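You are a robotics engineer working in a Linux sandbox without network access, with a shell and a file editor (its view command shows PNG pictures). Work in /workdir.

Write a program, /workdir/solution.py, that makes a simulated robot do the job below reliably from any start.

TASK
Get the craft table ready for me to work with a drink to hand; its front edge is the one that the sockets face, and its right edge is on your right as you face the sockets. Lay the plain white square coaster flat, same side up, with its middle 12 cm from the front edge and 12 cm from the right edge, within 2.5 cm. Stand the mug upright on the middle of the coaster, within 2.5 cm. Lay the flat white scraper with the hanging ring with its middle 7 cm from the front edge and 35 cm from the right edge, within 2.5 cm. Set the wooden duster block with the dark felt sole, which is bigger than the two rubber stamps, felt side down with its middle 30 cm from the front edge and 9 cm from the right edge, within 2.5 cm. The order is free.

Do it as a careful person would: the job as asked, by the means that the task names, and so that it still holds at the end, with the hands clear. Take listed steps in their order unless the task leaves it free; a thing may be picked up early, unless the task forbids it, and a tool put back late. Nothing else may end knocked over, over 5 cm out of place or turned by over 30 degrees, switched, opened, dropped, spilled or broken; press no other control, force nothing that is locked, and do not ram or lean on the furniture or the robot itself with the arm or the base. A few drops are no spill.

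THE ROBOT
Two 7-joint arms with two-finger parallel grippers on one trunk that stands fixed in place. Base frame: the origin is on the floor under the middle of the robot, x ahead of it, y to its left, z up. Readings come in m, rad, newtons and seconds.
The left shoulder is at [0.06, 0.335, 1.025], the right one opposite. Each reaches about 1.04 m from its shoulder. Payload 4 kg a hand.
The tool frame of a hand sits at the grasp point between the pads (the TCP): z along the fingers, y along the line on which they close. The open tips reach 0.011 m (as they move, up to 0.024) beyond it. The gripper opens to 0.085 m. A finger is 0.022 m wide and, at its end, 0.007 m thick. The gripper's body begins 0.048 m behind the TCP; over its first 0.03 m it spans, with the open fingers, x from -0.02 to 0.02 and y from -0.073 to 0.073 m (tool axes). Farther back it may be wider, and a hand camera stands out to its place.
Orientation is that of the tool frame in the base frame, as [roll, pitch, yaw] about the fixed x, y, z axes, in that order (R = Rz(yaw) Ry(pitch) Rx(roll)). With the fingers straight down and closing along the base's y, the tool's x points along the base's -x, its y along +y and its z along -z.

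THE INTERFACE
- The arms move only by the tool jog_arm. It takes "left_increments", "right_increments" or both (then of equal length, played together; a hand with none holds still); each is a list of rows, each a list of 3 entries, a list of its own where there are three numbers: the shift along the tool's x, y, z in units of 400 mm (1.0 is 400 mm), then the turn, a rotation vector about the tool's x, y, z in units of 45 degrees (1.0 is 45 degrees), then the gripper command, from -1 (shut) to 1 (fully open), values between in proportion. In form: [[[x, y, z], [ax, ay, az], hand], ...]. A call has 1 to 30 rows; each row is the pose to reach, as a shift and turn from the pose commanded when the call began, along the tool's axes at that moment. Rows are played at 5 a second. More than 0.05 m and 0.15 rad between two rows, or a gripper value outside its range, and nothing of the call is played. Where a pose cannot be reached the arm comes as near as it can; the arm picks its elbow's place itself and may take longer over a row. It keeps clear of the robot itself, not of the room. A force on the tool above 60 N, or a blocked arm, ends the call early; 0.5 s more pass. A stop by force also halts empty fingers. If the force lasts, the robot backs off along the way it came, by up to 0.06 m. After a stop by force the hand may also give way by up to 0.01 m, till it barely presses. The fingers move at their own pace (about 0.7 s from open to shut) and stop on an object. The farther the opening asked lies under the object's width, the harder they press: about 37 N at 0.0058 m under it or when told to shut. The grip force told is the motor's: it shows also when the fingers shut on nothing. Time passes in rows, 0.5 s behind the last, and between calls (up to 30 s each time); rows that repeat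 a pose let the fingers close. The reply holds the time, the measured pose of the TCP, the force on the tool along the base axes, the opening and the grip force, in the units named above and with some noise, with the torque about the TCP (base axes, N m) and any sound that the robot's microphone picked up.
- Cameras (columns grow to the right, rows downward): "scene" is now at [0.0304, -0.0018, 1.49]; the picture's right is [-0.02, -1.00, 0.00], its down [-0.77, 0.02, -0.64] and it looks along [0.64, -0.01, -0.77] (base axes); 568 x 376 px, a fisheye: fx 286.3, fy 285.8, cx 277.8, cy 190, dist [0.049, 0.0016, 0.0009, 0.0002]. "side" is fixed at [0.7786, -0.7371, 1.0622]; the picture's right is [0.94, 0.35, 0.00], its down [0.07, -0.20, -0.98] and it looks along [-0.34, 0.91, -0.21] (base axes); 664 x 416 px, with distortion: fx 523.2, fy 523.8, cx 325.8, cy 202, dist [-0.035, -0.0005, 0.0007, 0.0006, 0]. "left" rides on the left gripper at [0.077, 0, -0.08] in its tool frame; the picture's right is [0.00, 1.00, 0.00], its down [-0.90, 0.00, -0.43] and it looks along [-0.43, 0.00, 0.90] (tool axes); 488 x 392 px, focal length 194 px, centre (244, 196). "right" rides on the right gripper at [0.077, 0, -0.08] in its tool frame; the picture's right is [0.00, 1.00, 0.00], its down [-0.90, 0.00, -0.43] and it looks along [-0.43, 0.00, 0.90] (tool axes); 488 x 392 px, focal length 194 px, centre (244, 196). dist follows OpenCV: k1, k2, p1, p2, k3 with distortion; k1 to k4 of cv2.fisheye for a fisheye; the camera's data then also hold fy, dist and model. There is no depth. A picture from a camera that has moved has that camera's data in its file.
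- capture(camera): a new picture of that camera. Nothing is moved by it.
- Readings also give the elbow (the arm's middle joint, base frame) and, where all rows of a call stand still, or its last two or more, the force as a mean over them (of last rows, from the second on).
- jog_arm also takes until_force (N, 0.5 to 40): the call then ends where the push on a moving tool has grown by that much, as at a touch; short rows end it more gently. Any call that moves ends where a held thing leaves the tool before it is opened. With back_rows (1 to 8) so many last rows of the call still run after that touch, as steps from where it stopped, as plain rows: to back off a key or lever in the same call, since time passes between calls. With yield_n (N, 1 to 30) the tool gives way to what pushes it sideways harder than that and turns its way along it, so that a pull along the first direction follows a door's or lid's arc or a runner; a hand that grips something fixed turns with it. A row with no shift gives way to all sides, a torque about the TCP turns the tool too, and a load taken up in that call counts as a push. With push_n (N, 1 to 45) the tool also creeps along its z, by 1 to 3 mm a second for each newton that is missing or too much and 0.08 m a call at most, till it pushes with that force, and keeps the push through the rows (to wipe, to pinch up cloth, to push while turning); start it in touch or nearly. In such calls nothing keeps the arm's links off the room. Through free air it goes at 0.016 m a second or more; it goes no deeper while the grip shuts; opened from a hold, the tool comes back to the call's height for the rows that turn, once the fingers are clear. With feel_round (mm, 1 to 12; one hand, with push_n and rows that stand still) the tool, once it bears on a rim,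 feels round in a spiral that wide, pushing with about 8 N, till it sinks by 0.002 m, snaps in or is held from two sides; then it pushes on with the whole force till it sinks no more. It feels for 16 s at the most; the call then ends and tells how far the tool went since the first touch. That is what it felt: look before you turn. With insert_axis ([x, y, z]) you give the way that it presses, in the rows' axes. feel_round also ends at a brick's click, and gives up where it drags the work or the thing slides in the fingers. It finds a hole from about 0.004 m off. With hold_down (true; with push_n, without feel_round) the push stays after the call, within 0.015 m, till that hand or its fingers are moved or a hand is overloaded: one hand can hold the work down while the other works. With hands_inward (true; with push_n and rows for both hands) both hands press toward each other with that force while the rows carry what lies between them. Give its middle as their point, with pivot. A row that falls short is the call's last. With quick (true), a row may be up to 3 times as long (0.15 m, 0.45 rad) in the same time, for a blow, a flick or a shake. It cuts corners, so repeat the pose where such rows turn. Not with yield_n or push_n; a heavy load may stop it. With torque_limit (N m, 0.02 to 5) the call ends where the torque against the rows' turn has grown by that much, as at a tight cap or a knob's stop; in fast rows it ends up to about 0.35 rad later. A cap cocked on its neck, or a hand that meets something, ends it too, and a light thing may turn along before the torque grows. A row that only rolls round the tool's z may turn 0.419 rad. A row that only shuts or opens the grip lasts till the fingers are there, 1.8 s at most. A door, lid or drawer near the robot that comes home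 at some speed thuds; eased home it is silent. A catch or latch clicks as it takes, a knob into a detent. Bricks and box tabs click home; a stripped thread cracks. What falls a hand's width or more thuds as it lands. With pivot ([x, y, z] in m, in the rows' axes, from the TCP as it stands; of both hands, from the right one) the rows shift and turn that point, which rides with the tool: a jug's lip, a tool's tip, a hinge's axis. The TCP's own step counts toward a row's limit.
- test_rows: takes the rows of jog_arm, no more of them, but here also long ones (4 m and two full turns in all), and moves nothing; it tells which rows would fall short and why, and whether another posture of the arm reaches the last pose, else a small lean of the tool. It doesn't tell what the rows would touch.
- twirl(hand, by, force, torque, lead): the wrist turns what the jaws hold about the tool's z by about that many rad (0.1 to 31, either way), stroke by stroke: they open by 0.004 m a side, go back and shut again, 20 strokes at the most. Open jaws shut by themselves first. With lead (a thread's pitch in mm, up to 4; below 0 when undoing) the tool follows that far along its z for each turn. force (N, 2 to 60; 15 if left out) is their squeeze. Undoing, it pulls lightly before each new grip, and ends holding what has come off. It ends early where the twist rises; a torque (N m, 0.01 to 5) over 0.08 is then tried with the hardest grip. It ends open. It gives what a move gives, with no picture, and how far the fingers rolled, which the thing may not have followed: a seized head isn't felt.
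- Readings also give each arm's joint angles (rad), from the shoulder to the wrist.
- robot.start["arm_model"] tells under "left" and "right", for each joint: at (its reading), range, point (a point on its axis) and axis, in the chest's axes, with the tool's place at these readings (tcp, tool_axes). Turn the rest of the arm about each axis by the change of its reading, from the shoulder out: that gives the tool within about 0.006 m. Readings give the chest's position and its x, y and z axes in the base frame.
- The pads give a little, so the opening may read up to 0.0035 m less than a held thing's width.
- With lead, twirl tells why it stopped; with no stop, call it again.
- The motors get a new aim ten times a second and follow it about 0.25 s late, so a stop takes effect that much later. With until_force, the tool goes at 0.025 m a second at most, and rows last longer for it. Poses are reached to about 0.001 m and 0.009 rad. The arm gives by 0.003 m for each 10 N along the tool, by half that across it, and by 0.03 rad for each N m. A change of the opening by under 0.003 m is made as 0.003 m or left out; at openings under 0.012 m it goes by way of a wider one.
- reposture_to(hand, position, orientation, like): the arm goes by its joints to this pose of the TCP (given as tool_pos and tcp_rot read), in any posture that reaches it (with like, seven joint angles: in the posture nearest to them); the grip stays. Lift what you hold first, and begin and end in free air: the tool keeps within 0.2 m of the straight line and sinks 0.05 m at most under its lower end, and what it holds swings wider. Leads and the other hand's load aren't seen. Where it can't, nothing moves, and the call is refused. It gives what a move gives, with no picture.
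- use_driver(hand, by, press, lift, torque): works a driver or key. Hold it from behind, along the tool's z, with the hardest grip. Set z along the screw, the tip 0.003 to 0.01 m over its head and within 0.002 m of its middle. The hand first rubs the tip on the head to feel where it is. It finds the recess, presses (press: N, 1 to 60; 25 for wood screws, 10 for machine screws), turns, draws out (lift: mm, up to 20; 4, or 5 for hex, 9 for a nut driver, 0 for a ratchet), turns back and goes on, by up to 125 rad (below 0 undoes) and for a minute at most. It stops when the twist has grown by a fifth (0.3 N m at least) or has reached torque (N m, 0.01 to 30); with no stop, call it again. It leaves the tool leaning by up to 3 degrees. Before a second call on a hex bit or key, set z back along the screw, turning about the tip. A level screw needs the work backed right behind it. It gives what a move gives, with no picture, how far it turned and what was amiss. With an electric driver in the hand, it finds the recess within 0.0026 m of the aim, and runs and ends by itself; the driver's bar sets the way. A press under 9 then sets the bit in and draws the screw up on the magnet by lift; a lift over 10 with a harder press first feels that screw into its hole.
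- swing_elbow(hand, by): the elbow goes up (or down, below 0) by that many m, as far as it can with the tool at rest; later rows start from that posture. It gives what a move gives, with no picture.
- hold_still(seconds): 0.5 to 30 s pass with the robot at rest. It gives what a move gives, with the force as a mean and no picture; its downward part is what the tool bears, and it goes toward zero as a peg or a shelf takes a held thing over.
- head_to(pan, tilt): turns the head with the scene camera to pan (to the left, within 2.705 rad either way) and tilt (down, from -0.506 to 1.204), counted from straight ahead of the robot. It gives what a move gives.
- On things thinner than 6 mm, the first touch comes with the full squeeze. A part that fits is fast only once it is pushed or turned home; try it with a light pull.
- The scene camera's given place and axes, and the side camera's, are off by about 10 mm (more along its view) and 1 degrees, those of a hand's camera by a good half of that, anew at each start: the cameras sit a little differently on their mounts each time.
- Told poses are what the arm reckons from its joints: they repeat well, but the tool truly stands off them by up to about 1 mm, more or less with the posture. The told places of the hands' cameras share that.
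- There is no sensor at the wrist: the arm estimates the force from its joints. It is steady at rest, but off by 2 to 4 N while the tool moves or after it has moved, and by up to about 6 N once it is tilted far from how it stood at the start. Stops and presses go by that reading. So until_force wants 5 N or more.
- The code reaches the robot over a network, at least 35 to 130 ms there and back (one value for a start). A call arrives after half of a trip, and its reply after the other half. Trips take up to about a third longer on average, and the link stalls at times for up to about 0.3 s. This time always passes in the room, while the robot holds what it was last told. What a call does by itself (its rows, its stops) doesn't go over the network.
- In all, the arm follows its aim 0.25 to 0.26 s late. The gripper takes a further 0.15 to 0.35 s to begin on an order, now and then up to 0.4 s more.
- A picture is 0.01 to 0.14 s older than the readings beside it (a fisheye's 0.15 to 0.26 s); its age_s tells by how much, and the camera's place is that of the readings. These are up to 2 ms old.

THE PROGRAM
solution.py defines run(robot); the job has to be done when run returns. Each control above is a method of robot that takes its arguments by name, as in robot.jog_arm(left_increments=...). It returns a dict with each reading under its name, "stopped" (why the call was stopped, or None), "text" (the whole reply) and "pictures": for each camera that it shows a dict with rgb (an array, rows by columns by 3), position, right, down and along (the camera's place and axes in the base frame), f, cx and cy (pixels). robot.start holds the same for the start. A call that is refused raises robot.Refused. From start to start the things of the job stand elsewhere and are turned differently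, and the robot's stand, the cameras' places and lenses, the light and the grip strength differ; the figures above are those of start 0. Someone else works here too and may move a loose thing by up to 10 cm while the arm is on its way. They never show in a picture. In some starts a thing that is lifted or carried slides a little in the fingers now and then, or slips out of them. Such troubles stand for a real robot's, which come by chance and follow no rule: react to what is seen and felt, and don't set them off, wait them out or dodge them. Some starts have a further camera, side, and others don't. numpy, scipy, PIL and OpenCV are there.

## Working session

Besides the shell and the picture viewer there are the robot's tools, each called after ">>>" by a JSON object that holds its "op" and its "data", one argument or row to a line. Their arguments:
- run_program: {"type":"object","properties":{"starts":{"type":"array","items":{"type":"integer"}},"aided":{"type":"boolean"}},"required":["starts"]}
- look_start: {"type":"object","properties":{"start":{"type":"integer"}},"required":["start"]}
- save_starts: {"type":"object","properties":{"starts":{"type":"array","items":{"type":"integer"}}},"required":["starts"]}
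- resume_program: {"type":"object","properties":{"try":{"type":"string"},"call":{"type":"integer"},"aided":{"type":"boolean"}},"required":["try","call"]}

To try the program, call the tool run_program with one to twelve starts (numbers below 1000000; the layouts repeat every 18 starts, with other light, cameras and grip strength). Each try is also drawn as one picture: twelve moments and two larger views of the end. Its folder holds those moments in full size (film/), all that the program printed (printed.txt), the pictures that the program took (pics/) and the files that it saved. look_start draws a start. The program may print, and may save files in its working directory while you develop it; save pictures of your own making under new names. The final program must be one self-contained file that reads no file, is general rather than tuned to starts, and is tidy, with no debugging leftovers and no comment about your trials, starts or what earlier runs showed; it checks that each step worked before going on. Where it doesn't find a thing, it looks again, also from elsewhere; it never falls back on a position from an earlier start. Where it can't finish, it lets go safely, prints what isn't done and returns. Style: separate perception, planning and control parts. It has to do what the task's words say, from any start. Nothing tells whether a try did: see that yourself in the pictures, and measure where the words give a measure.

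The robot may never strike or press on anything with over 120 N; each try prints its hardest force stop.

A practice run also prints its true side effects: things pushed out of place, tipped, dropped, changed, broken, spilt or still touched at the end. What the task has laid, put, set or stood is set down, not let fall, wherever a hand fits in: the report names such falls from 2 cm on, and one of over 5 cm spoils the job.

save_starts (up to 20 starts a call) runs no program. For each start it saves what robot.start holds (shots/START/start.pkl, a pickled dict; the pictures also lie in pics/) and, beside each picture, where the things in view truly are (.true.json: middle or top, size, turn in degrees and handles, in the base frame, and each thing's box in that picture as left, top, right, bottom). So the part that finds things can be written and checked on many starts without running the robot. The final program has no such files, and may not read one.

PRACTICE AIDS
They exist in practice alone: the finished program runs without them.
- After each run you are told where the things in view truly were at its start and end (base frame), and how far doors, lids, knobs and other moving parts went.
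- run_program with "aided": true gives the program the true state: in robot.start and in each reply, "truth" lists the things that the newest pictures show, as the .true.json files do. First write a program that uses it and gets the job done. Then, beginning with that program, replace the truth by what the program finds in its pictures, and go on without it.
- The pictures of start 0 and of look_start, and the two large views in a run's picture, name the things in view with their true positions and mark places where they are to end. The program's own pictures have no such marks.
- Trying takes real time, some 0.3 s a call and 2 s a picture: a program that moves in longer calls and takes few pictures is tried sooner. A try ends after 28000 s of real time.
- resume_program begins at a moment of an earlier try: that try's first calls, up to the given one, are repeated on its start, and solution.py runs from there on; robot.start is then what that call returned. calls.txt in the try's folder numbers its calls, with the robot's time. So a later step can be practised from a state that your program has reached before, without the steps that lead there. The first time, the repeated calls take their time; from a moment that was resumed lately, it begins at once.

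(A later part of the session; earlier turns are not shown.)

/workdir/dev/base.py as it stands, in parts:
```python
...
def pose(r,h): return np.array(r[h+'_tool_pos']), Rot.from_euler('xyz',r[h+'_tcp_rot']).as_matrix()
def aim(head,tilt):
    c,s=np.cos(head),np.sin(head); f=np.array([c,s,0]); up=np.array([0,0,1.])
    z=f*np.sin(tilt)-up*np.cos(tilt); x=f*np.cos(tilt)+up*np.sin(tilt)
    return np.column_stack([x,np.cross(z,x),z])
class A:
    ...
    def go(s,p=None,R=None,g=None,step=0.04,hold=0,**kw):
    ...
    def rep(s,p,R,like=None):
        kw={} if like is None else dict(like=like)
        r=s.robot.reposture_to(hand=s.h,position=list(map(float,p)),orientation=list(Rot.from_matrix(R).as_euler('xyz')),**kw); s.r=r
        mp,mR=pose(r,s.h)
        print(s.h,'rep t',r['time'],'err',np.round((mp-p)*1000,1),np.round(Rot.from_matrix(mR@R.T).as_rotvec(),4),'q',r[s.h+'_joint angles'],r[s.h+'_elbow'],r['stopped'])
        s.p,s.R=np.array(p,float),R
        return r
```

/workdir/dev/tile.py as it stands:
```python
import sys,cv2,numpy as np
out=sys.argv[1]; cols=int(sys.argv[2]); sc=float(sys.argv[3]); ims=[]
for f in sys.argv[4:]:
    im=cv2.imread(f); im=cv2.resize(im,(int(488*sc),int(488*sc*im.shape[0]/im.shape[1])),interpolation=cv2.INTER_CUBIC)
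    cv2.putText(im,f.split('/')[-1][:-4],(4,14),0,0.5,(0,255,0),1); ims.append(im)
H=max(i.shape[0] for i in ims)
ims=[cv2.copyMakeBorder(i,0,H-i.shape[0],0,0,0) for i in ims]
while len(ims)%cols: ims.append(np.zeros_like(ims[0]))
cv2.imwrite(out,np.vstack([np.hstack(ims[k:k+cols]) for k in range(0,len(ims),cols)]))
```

>>> {"op": "run_program", "data": {
  "starts": [17],
  "aided": true
}}

```text
start 17: the program ran to its end; ended at 113 s after 94 calls; force stops 0; side effects: none; picture: runs/004_start17/film.png
truly, at the start (base frame, m): blank coaster middle [0.706, 0.446, 0.744], turned 17.0 degrees; craft table top top [1.02, 0.51, 0.74], turned -90.0 degrees; printed mug middle [0.734, 0.097, 0.787], turned -90.0 degrees; scraper middle [0.831, -0.022, 0.744], turned -93.0 degrees; felt duster block middle [0.915, 0.015, 0.756], turned -1.0 degrees
truly, at the end (base frame, m): blank coaster middle [0.721, -0.13, 0.744], turned -20.0 degrees; craft table top top [1.02, 0.51, 0.74], turned -90.0 degrees; printed mug middle [0.808, 0.158, 0.787], turned -88.0 degrees; scraper middle [0.811, -0.022, 0.744], turned -93.0 degrees; felt duster block middle [0.899, -0.16, 0.756], turned -1.0 degrees; embossing folder with copper foil middle [0.915, 0.14, 0.744], turned -90.0 degrees; embossing press crank middle [1.078, 0.015, 0.863], turned to 0.0 degrees (shut 0.0, open 1130.0)
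truly, parts that move: embossing press crank turns from 0 (shut) to 1130 (open) degrees: 0 at the start, 0 to 0 on the way, 0 at the end; embossing press pressure knob turns from 0 (shut) to 120 (open) degrees: 0 at the start, 0 to 0 on the way, 0 at the end; embossing press roller yoke slides from 0 (shut) to 4 (open) mm: -0 at the start, -0 to -0 on the way, -0 at the end; embossing press pressure roller turns from 0 (shut) to 360 (open) degrees: 0 at the start, 0 to 0 on the way, 0 at the end; embossing press bed slides from 0 (shut) to 235 (open) mm: 0 at the start, 0 to 0 on the way, 0 at the end; sealing wax pot power switch turns from -12 (shut) to 12 (open) degrees: -12 at the start, -12 to -12 on the way, -12 at the end
, [0.899, -0.16, 0.756], -1.0, 0)]
left t 98.6 err [-1.2 -0.3 -1.5] [-0.0014 -0.0037  0.0043] F [-0.6, -1.1, -0.3] w 0.0 30.4 p [0.7028 0.4457 0.7925] 
  cap left [('blank ', [0.706, 0.446, 0.744], 17.0, 0), ('printe', [0.808, 0.158, 0.787], -88.0, 0), ('scrape', [0.811, -0.022, 0.744], -93.0, 90), ('felt d', [0.899, -0.16, 0.756], -1.0, 0)]
left t 99.4 err [-1.1 -0.4 -1.3] [-0.0014 -0.0037  0.0043] F [-0.6, -1.0, -0.3] w 0.0 31.0 p [0.7029 0.4456 0.7927] 
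left t 101.9 err [-1.2 -0.3 10.4] [-0.0014 -0.0037  0.0043] F [-1.5, -1.4, 2.3] w 0.0 30.9 p [0.7028 0.4457 0.7744] stopped in row 10 (left hand): the force on the tool changed by as muc
  cap left [('blank ', [0.706, 0.446, 0.744], 17.0, 0), ('printe', [0.808, 0.158, 0.787], -88.0, 0), ('scrape', [0.811, -0.022, 0.744], -93.0, 90), ('felt d', [0.899, -0.16, 0.756], -1.0, 0)]
left t 105.3 err [ 3.2  3.8 -0.1] [ 0.0031 -0.0114  0.0039] F [-1.4, 3.9, 8.9] w 0.0 27.6 p [0.6832 0.2538 0.7743] 
  cap left [('blank ', [0.687, 0.255, 0.744], 6.0, 0), ('printe', [0.808, 0.158, 0.787], -88.0, 0), ('scrape', [0.811, -0.022, 0.744], -93.0, 90), ('felt d', [0.899, -0.16, 0.756], -1.0, 0)]
  cap side [('blank ', [0.687, 0.255, 0.744], 6.0, 0), ('printe', [0.808, 0.158, 0.787], -88.0, 0), ('scrape', [0.811, -0.022, 0.744], -93.0, 90), ('felt d', [0.899, -0.16, 0.756], -1.0, 0)]
['chest axes: [[1.0, 0.0, 0.0002], [0.0, 1.0, 0.0], [-0.0002, 0.0, 1.0]]', 'head pan, tilt: [0.476, 0.588]']
left t 109.5 err [0.2 1.1 0.1] [-0.0021 -0.0053  0.0035] F [-2.0, 2.2, 5.5] w 0.0 28.2 p [0.6802 0.0011 0.7745] 
  cap left [('blank ', [0.684, 0.001, 0.744], -9.0, 0), ('printe', [0.808, 0.158, 0.787], -88.0, 0), ('scrape', [0.811, -0.022, 0.744], -93.0, 90), ('felt d', [0.899, -0.16, 0.756], -1.0, 0)]
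['chest axes: [[1.0, -0.0001, 0.0001], [0.0001, 1.0, -0.0002], [-0.0001, 0.0002, 1.0]]', 'head pan, tilt: [0.476, 0.588]']
left t 112.1 err [-2.1  1.1  0. ] [-0.0004 -0.0078  0.0018] F [-1.2, 1.2, 1.3] w 0.0 28.1 p [ 0.7179 -0.1289  0.7744] 
  cap left [('blank ', [0.721, -0.13, 0.744], -20.0, 0), ('printe', [0.808, 0.158, 0.787], -88.0, 0), ('scrape', [0.811, -0.022, 0.744], -93.0, 90), ('felt d', [0.899, -0.16, 0.756], -1.0, 0)]
left t 113.3 err [-1.6 -0.5 -4. ] [ 0.0003  0.0014 -0.0004] F [-0.6, 0.5, -3.1] w 0.0 30.2 p [ 0.7163 -0.1294  0.8704] 
  cap left [('blank ', [0.721, -0.13, 0.744], -20.0, 0), ('printe', [0.808, 0.158, 0.787], -88.0, 0), ('scrape', [0.811, -0.022, 0.744], -93.0, 90), ('felt d', [0.899, -0.16, 0.756], -1.0, 0)]
```

```bash
cd /workdir; grep -v "cap side" runs/004_start17/printed.txt | sed -E "s/\[-?0\.[0-9 e.-]+\] F/F/; s/stopped in row.*/STOP/" | awk '/cap/{ if ($0!=last) {s=$0; gsub(/[\x27()]/,"",s); print s}; last=$0; next} {print}' | grep -v "cap right" | head -75 | cut -c1-190; ls runs/004_start17/pics | grep png | tr '\n' ' '
```

```text
right rep t 9.3 err [0.3 0.2 0.1] [ 0.0005 -0.0037 -0.0017] q [0.382, 0.253, 0.045, 1.82, 0.218, 0.661, -0.489] [0.16, -0.295, 1.432] None
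left rep t 20.0 err [ 0.  -0.1 -0.3] [0.0014 0.0033 0.0007] q [-0.534, 0.195, -0.037, 1.899, -0.307, 0.686, 0.702] [0.1268, 0.376, 1.438] None
  cap left [blank , [0.706, 0.446, 0.744], 17.0, 0, printe, [0.734, 0.097, 0.787], -90.0, 0, scrape, [0.831, -0.022, 0.744], -93.0, 90, felt d, [0.915, 0.015, 0.756], -1.0, 0]
right t 23.4 err [ 0.1 -1.   0.7] [ 0.0011 -0.0003  0.0016] F [0.2, 1.8, 1.6] w 0.0851 0.1 p [0.8491 0.014  0.8727] 
right t 25.2 err [ 0.6  0.  -0.2] [ 0.0011 -0.0003  0.0016] F [0.1, 0.6, 0.3] w 0.0851 0.1 p [0.8896 0.015  0.8168] 
right t 26.2 err [0.  0.2 0.6] F [-0.3, 0.4, 0.1] w 0.0851 0.0 p [0.909  0.0152 0.8076] 
right t 28.3 err [ 0.5  0.7 -0.1] F [-0.7, 2.1, -0.1] w 0.0851 0.0 p [0.9095 0.0157 0.7719] 
right t 30.3 err [0.4 0.7 0.1] F [-0.4, 2.2, -0.3] w 0.0532 37.8 p [0.9094 0.0157 0.7721] 
right t 31.6 err [-0.2  0.3  0.3] F [-0.5, 1.8, -0.6] w 0.0532 37.6 p [0.9088 0.0153 0.7903] 
right t 34.1 err [-0.3 -0.2  0.4] [ 0.0024 -0.0003  0.0031] F [-1.4, 1.5, 1.0] w 0.0532 38.0 p [ 0.8937 -0.1602  0.7904] 
right t 37.0 err [ 0.2  1.  12.3] F [-0.7, 1.9, 0.8] w 0.0532 37.8 p [ 0.8942 -0.159   0.7723] STOP
right t 38.1 err [-0.4 -0.8 -0.5] [ 0.0013 -0.      0.0015] F [-1.1, 2.0, 0.2] w 0.0848 0.0 p [ 0.8938 -0.1598  0.7718] 
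right t 39.4 err [-0.3 -0.4 -0.3] [ 0.0013 -0.      0.0015] F [-1.4, 1.0, 1.9] w 0.0848 0.0 p [ 0.8435 -0.1602  0.8715] 
right t 41.1 err [-0.1  0.1 -0.9] F [0.1, 0.7, 0.2] w 0.0448 0.0 p [ 0.7909 -0.0219  0.8431] 
right t 42.3 err [0.5 0.1 0.6] F [-0.6, 1.0, 0.0] w 0.0448 0.2 p [ 0.8215 -0.0219  0.7896] 
right t 43.1 err [0.3 0.  0.3] F [-0.2, 0.8, -0.1] w 0.0448 0.1 p [ 0.8213 -0.022   0.7893] 
right t 46.1 err [ 0.3  0.7 10.1] [ 0.0005 -0.0002  0.0007] F [-0.3, -0.3, 1.0] w 0.0448 0.0 p [ 0.8213 -0.0213  0.7641] STOP
right t 46.8 err [ 0.4 -1.   0.1] F [-0.3, 0.7, -0.9] w 0.0448 0.0 p [ 0.8217 -0.0223  0.7682] 
right t 48.3 err [ 0.2 -0.5 -0.1] F [-0.2, 0.3, -0.2] w 0.0199 37.6 p [ 0.8215 -0.0218  0.768 ] 
right t 49.7 err [ 0.  -0.5  0.1] F [0.3, 0.6, -1.3] w 0.0199 38.0 p [ 0.8213 -0.0218  0.7882] 
right t 51.6 err [ 0.  -0.4 -1. ] F [0.1, -0.4, 0.1] w 0.0199 38.3 p [ 0.8013 -0.0217  0.7871] 
right t 54.3 err [-0.3 -0.3  9.9] F [0.2, 0.5, 0.5] w 0.0199 37.8 p [ 0.801  -0.0216  0.768 ] STOP
right t 55.6 err [-0.1 -0.2 -0.4] F [0.3, 0.5, 0.1] w 0.0448 0.1 p [ 0.8009 -0.0218  0.7676] 
right t 57.1 err [0.2 0.2 0.2] [ 0.0008 -0.      0.0006] F [-0.2, -0.1, 1.0] w 0.0448 0.0 p [ 0.7511 -0.0216  0.8978] 
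right t 60.3 err [0.  1.3 1.7] [ 0.0014 -0.0037 -0.0043] F [0.5, 1.0, 0.3] w 0.0848 0.1 p [ 0.5    -0.4487  1.0017] 
left t 63.1 err [ 0.4 -0.1 -1.7] F [-1.7, -1.1, -1.0] w 0.0347 0.1 p [0.7413 0.1518 0.9253] 
  cap left [blank , [0.706, 0.446, 0.744], 17.0, 0, printe, [0.734, 0.097, 0.787], -90.0, 0, scrape, [0.811, -0.022, 0.744], -93.0, 90, felt d, [0.899, -0.16, 0.756], -1.0, 0]
left t 64.1 err [ 0.1  0.4 -1.8] F [-1.1, 0.1, -1.4] w 0.0347 0.0 p [0.741  0.1523 0.8702] 
left t 65.0 err [-0.   0.4 -2.1] F [-0.9, 1.4, -1.5] w 0.0347 0.0 p [0.7409 0.1523 0.8699] 
left t 67.5 err [-0.2  0.6 -2.6] F [-2.1, -0.3, 0.7] w 0.0347 0.1 p [0.7407 0.1525 0.8244] 
left t 69.0 err [-0.3  0.5 -1.7] F [-1.8, -1.4, 0.4] w 0.0076 37.6 p [0.7406 0.1524 0.8253] 
  cap left [blank , [0.706, 0.446, 0.744], 17.0, 0, printe, [0.733, 0.098, 0.788], -91.0, 0, scrape, [0.811, -0.022, 0.744], -93.0, 90, felt d, [0.899, -0.16, 0.756], -1.0, 0]
left t 70.4 err [ 0.3  0.8 -2.1] F [-1.8, -0.2, -4.8] w 0.0112 9.5 p [0.7412 0.1527 0.8429] 
  cap left [blank , [0.706, 0.446, 0.744], 17.0, 0, printe, [0.734, 0.098, 0.803], -90.0, 1, scrape, [0.811, -0.022, 0.744], -93.0, 90, felt d, [0.899, -0.16, 0.756], -1.0, 0]
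left t 72.2 err [-0.2  0.8 -2.1] F [-1.2, -0.7, -3.5] w 0.0073 37.5 p [0.8107 0.2027 0.8429] 
  cap left [blank , [0.706, 0.446, 0.744], 17.0, 0, printe, [0.806, 0.147, 0.804], -89.0, 4, scrape, [0.811, -0.022, 0.744], -93.0, 90, felt d, [0.899, -0.16, 0.756], -1.0, 0]
left t 74.7 err [ 0.1  0.8 14. ] F [-1.2, -0.4, -1.9] w 0.0073 37.5 p [0.811  0.2027 0.829 ] STOP
  cap left [blank , [0.706, 0.446, 0.744], 17.0, 0, printe, [0.806, 0.146, 0.79], -89.0, 3, scrape, [0.811, -0.022, 0.744], -93.0, 90, felt d, [0.899, -0.16, 0.756], -1.0, 0]
left t 76.0 err [-0.5 -0.4  0.1] F [-0.9, -0.7, -0.7] w 0.0347 0.1 p [0.8105 0.2023 0.8291] 
left t 77.3 err [-0.8  0.1  0. ] [ 0.0018 -0.0005  0.0007] F [-1.8, -0.6, -0.1] w 0.0347 0.2 p [0.8097 0.2024 0.9291] 
  cap left [blank , [0.706, 0.446, 0.744], 17.0, 0, printe, [0.81, 0.147, 0.787], -85.0, 0, scrape, [0.811, -0.022, 0.744], -93.0, 90, felt d, [0.899, -0.16, 0.756], -1.0, 0]
left t 78.7 err [-0.9  0.3  0. ] F [-1.6, -0.2, -2.5] w 0.0347 0.0 p [0.8126 0.2027 0.927 ] 
left t 79.7 err [-0.1  0.4 -0.8] F [-2.4, -1.4, -0.9] w 0.0347 0.1 p [0.8134 0.2028 0.8712] 
left t 80.6 err [-0.4  0.2 -0.4] [ 0.     -0.0012 -0.005 ] F [-1.5, -0.9, 0.2] w 0.0347 0.0 p [0.8131 0.2026 0.8716] 
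left t 83.1 err [ 0.2  0.3 -0.9] [ 0.     -0.0012 -0.005 ] F [-2.5, 0.3, -2.6] w 0.0347 0.0 p [0.8137 0.2027 0.8261] 
left t 84.6 err [ 0.1 -0.5  0.1] [ 0.0003 -0.0002 -0.003 ] F [-1.7, -2.8, -0.8] w 0.0092 38.0 p [0.8136 0.2019 0.8271] 
  cap left [blank , [0.706, 0.446, 0.744], 17.0, 0, printe, [0.807, 0.147, 0.788], -88.0, 1, scrape, [0.811, -0.022, 0.744], -93.0, 90, felt d, [0.899, -0.16, 0.756], -1.0, 0]
left t 86.2 err [-0.2  0.2 -0.7] [ 0.0044 -0.0013 -0.004 ] F [-2.4, -1.2, -4.1] w 0.0092 37.7 p [0.8133 0.2026 0.8443] 
  cap left [blank , [0.706, 0.446, 0.744], 17.0, 0, printe, [0.807, 0.148, 0.805], -88.0, 1, scrape, [0.811, -0.022, 0.744], -93.0, 90, felt d, [0.899, -0.16, 0.756], -1.0, 0]
left t 87.2 err [ 0.5  0.  -0.7] [ 0.0046 -0.0035 -0.0054] F [-3.4, -1.4, -3.7] w 0.0092 37.7 p [0.814  0.2124 0.8443] 
  cap left [blank , [0.706, 0.446, 0.744], 17.0, 0, printe, [0.807, 0.158, 0.805], -88.0, 1, scrape, [0.811, -0.022, 0.744], -93.0, 90, felt d, [0.899, -0.16, 0.756], -1.0, 0]
left t 89.9 err [ 0.4  0.2 12. ] [ 0.0033  0.001  -0.0051] F [-1.4, -0.8, -2.8] w 0.0092 37.5 p [0.8139 0.2126 0.827 ] STOP
  cap left [blank , [0.706, 0.446, 0.744], 17.0, 0, printe, [0.807, 0.158, 0.788], -88.0, 1, scrape, [0.811, -0.022, 0.744], -93.0, 90, felt d, [0.899, -0.16, 0.756], -1.0, 0]
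left t 91.3 err [0.  0.  0.2] F [-1.9, -0.2, -1.0] w 0.0347 0.0 p [0.8139 0.2126 0.8272] 
left t 92.5 err [-1.2  0.3 -0.6] F [-1.0, 0.9, -1.2] w 0.0347 0.0 p [0.8127 0.2129 0.9266] 
  cap left [blank , [0.706, 0.446, 0.744], 17.0, 0, printe, [0.808, 0.158, 0.787], -88.0, 0, scrape, [0.811, -0.022, 0.744], -93.0, 90, felt d, [0.899, -0.16, 0.756], -1.0, 0]
left t 95.3 err [-1.1 -1.  -1.9] F [-1.4, 0.0, -1.8] w 0.0851 0.0 p [0.7029 0.445  0.9221] 
left t 98.6 err [-1.2 -0.3 -1.5] F [-0.6, -1.1, -0.3] w 0.0 30.4 p [0.7028 0.4457 0.7925] 
left t 99.4 err [-1.1 -0.4 -1.3] F [-0.6, -1.0, -0.3] w 0.0 31.0 p [0.7029 0.4456 0.7927] 
left t 101.9 err [-1.2 -0.3 10.4] F [-1.5, -1.4, 2.3] w 0.0 30.9 p [0.7028 0.4457 0.7744] STOP
left t 105.3 err [ 3.2  3.8 -0.1] [ 0.0031 -0.0114  0.0039] F [-1.4, 3.9, 8.9] w 0.0 27.6 p [0.6832 0.2538 0.7743] 
  cap left [blank , [0.687, 0.255, 0.744], 6.0, 0, printe, [0.808, 0.158, 0.787], -88.0, 0, scrape, [0.811, -0.022, 0.744], -93.0, 90, felt d, [0.899, -0.16, 0.756], -1.0, 0]
['chest axes: [[1.0, 0.0, 0.0002], [0.0, 1.0, 0.0], [-0.0002, 0.0, 1.0]]', 'head pan, tilt: [0.476, 0.588]']
left t 109.5 err [0.2 1.1 0.1] F [-2.0, 2.2, 5.5] w 0.0 28.2 p [0.6802 0.0011 0.7745] 
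  cap left [blank , [0.684, 0.001, 0.744], -9.0, 0, printe, [0.808, 0.158, 0.787], -88.0, 0, scrape, [0.811, -0.022, 0.744], -93.0, 90, felt d, [0.899, -0.16, 0.756], -1.0, 0]
['chest axes: [[1.0, -0.0001, 0.0001], [0.0001, 1.0, -0.0002], [-0.0001, 0.0002, 1.0]]', 'head pan, tilt: [0.476, 0.588]']
left t 112.1 err [-2.1  1.1  0. ] F [-1.2, 1.2, 1.3] w 0.0 28.1 p [ 0.7179 -0.1289  0.7744] 
  cap left [blank , [0.721, -0.13, 0.744], -20.0, 0, printe, [0.808, 0.158, 0.787], -88.0, 0, scrape, [0.811, -0.022, 0.744], -93.0, 90, felt d, [0.899, -0.16, 0.756], -1.0, 0]
left t 113.3 err [-1.6 -0.5 -4. ] [ 0.0003  0.0014 -0.0004] F [-0.6, 0.5, -3.1] w 0.0 30.2 p [ 0.7163 -0.1294  0.8704] 
000_left.png 000_right.png 000_scene.png 000_side.png 003_right.png 006_left.png 008_right.png 011_right.png 014_right.png 018_right.png 019_side.png 021_right.png 026_right.png 028_right.png 031_right.png 035_right.png 038_right.png 040_side.png 041_right.png 047_right.png 051_left.png 053_left.png 057_left.png 059_left.png 061_left.png 062_side.png 064_left.png 067_left.png 070_left.png 072_left.png 074_left.png 078_left.png 080_left.png 083_left.png 084_side.png 086_left.png 088_left.png 092_left.png 094_left.png 097_left.png 100_left.png 103_left.png 104_side.png 106_left.png 109_left.png 111_left.png 
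```

```bash
cd /workdir/runs/004_start17/pics; python3 ../../../dev/tile.py ../../../dev/t.png 4 1.0 008_right.png 014_right.png 028_right.png 038_right.png 053_left.png 057_left.png 061_left.png 064_left.png 078_left.png 083_left.png 100_left.png 109_left.png
```

```text
(no output)
```

View /workdir/dev/t.png

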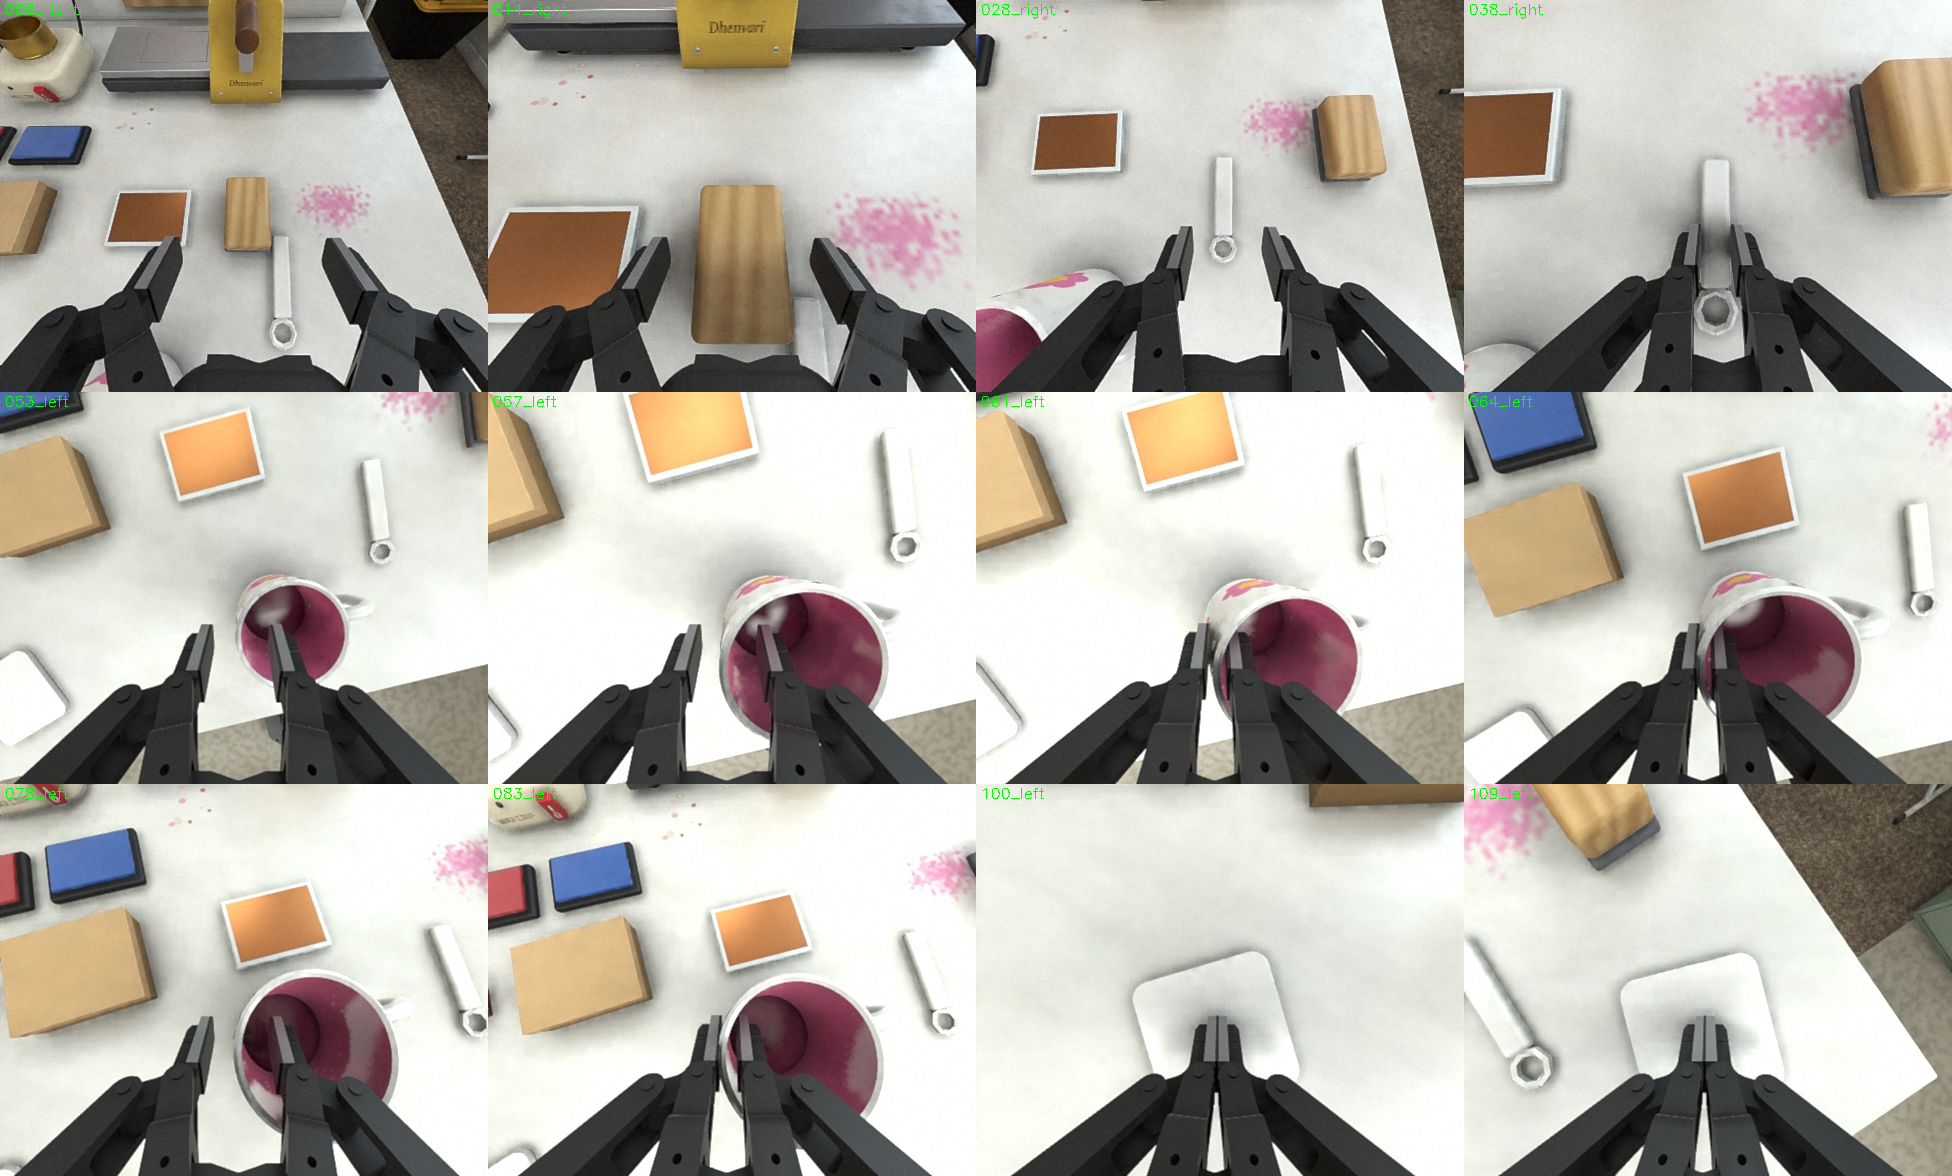

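```bash
cd /workdir; df -h . | tail -1; cat dev/base.py | sed '/print(s.h/d; s/; print(r\[.text.\])$//' > solution.py; cat >> solution.py <<'E'
def run(robot):
    L,R=A(robot,'left'),A(robot,'right')
    D=np.radians; T={}; log=[]; rng=np.random.default_rng(int(robot.start['left_tool_pos'][0]*1e4)+int(robot.start['pictures']['left']['rgb'].sum()))
    def cap(a,tag):
        r=robot.capture(camera=a.h)
        for t in r['truth']: T[t['name']]=t
        p=dict(r['pictures'][a.h]); p['rgb']=cv2.imencode('.png',p['rgb'])[1]
        log.append(dict(tag=tag,hand=a.h,pic=p,truth={t['name']:t for t in r['truth']},known=dict(T),pose=pose(a.r,a.h),w=a.r[a.h+'_gripper_width']))
    G=lambda w:w/0.085*2-1
    def tilt_for(a,p,h,t0):
        sh=np.array([0.06,0.335 if a.h=='left' else -0.335,1.025])
        for t in range(t0,70,2):
            if np.linalg.norm(p-0.31*aim(h,D(t))[:,2]-sh)<0.715: break
        return aim(h,D(t))
    R.rep([0.52,-0.22,1.06],aim(0,D(25.5)),like=[0,0.4,-0.5,1.7,0,0.7,0]);cap(R,'home')
    L.rep([0.52,0.42,1.06],aim(0,D(25.5)),like=[0,0.4,0,1.7,0,0.7,0]); cap(L,'home')
    X0,Y0=np.array(T['craft table top']['top'][:2])-[0.42,0.76]
    for v in(0.08,0.33):
        p=np.array([X0+0.06,Y0+v,0.96]); R.go(p,tilt_for(R,p,0,26),hold=1); cap(R,'survey')
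    def visit(a,name,hd,t0,w,top,off=0):
        for dz in(0.12,0.045):
            t=T[name]; c=np.array(t['centre']); c[2]=top
            if 'mug' in name: c[:2]-=0.0185*np.array([np.cos(D(t['yaw'])),np.sin(D(t['yaw']))])
            O=tilt_for(a,c,hd,t0); c=c-O[:,1]*off; c[:2]+=rng.normal(0,0.008,2)
            a.go(c+[0,0,dz]-O[:,2]*[1,1,0]*dz*0.6,O,g=G(w) if dz<0.1 else 1,hold=2); cap(a,name)
        a.go(a.p+[0,0,0.1],g=1)
    visit(R,'felt duster block',0,30,0.085,0.775); visit(R,'scraper',0,25,0.045,0.765)
    R.go([0.45,-0.5,1.0],aim(0,D(25)))
    for v in(0.85,0.58):
        p=np.array([X0+0.06,Y0+v,0.96]); L.go(p,tilt_for(L,p,0,26),hold=1); cap(L,'survey')
    visit(L,'blank coaster',rng.uniform(-0.5,0.2),25,0.0,0.765)
    L.go(L.p*[1,1,0]+[0,0,0.96])
    visit(L,'printed mug',rng.uniform(-0.6,0),28,0.035,0.83,0.037)
    pickle.dump(log,open('log.pkl','wb'))
E
```

```text
/dev/vda        252G  1.5G   80G   2% /
```

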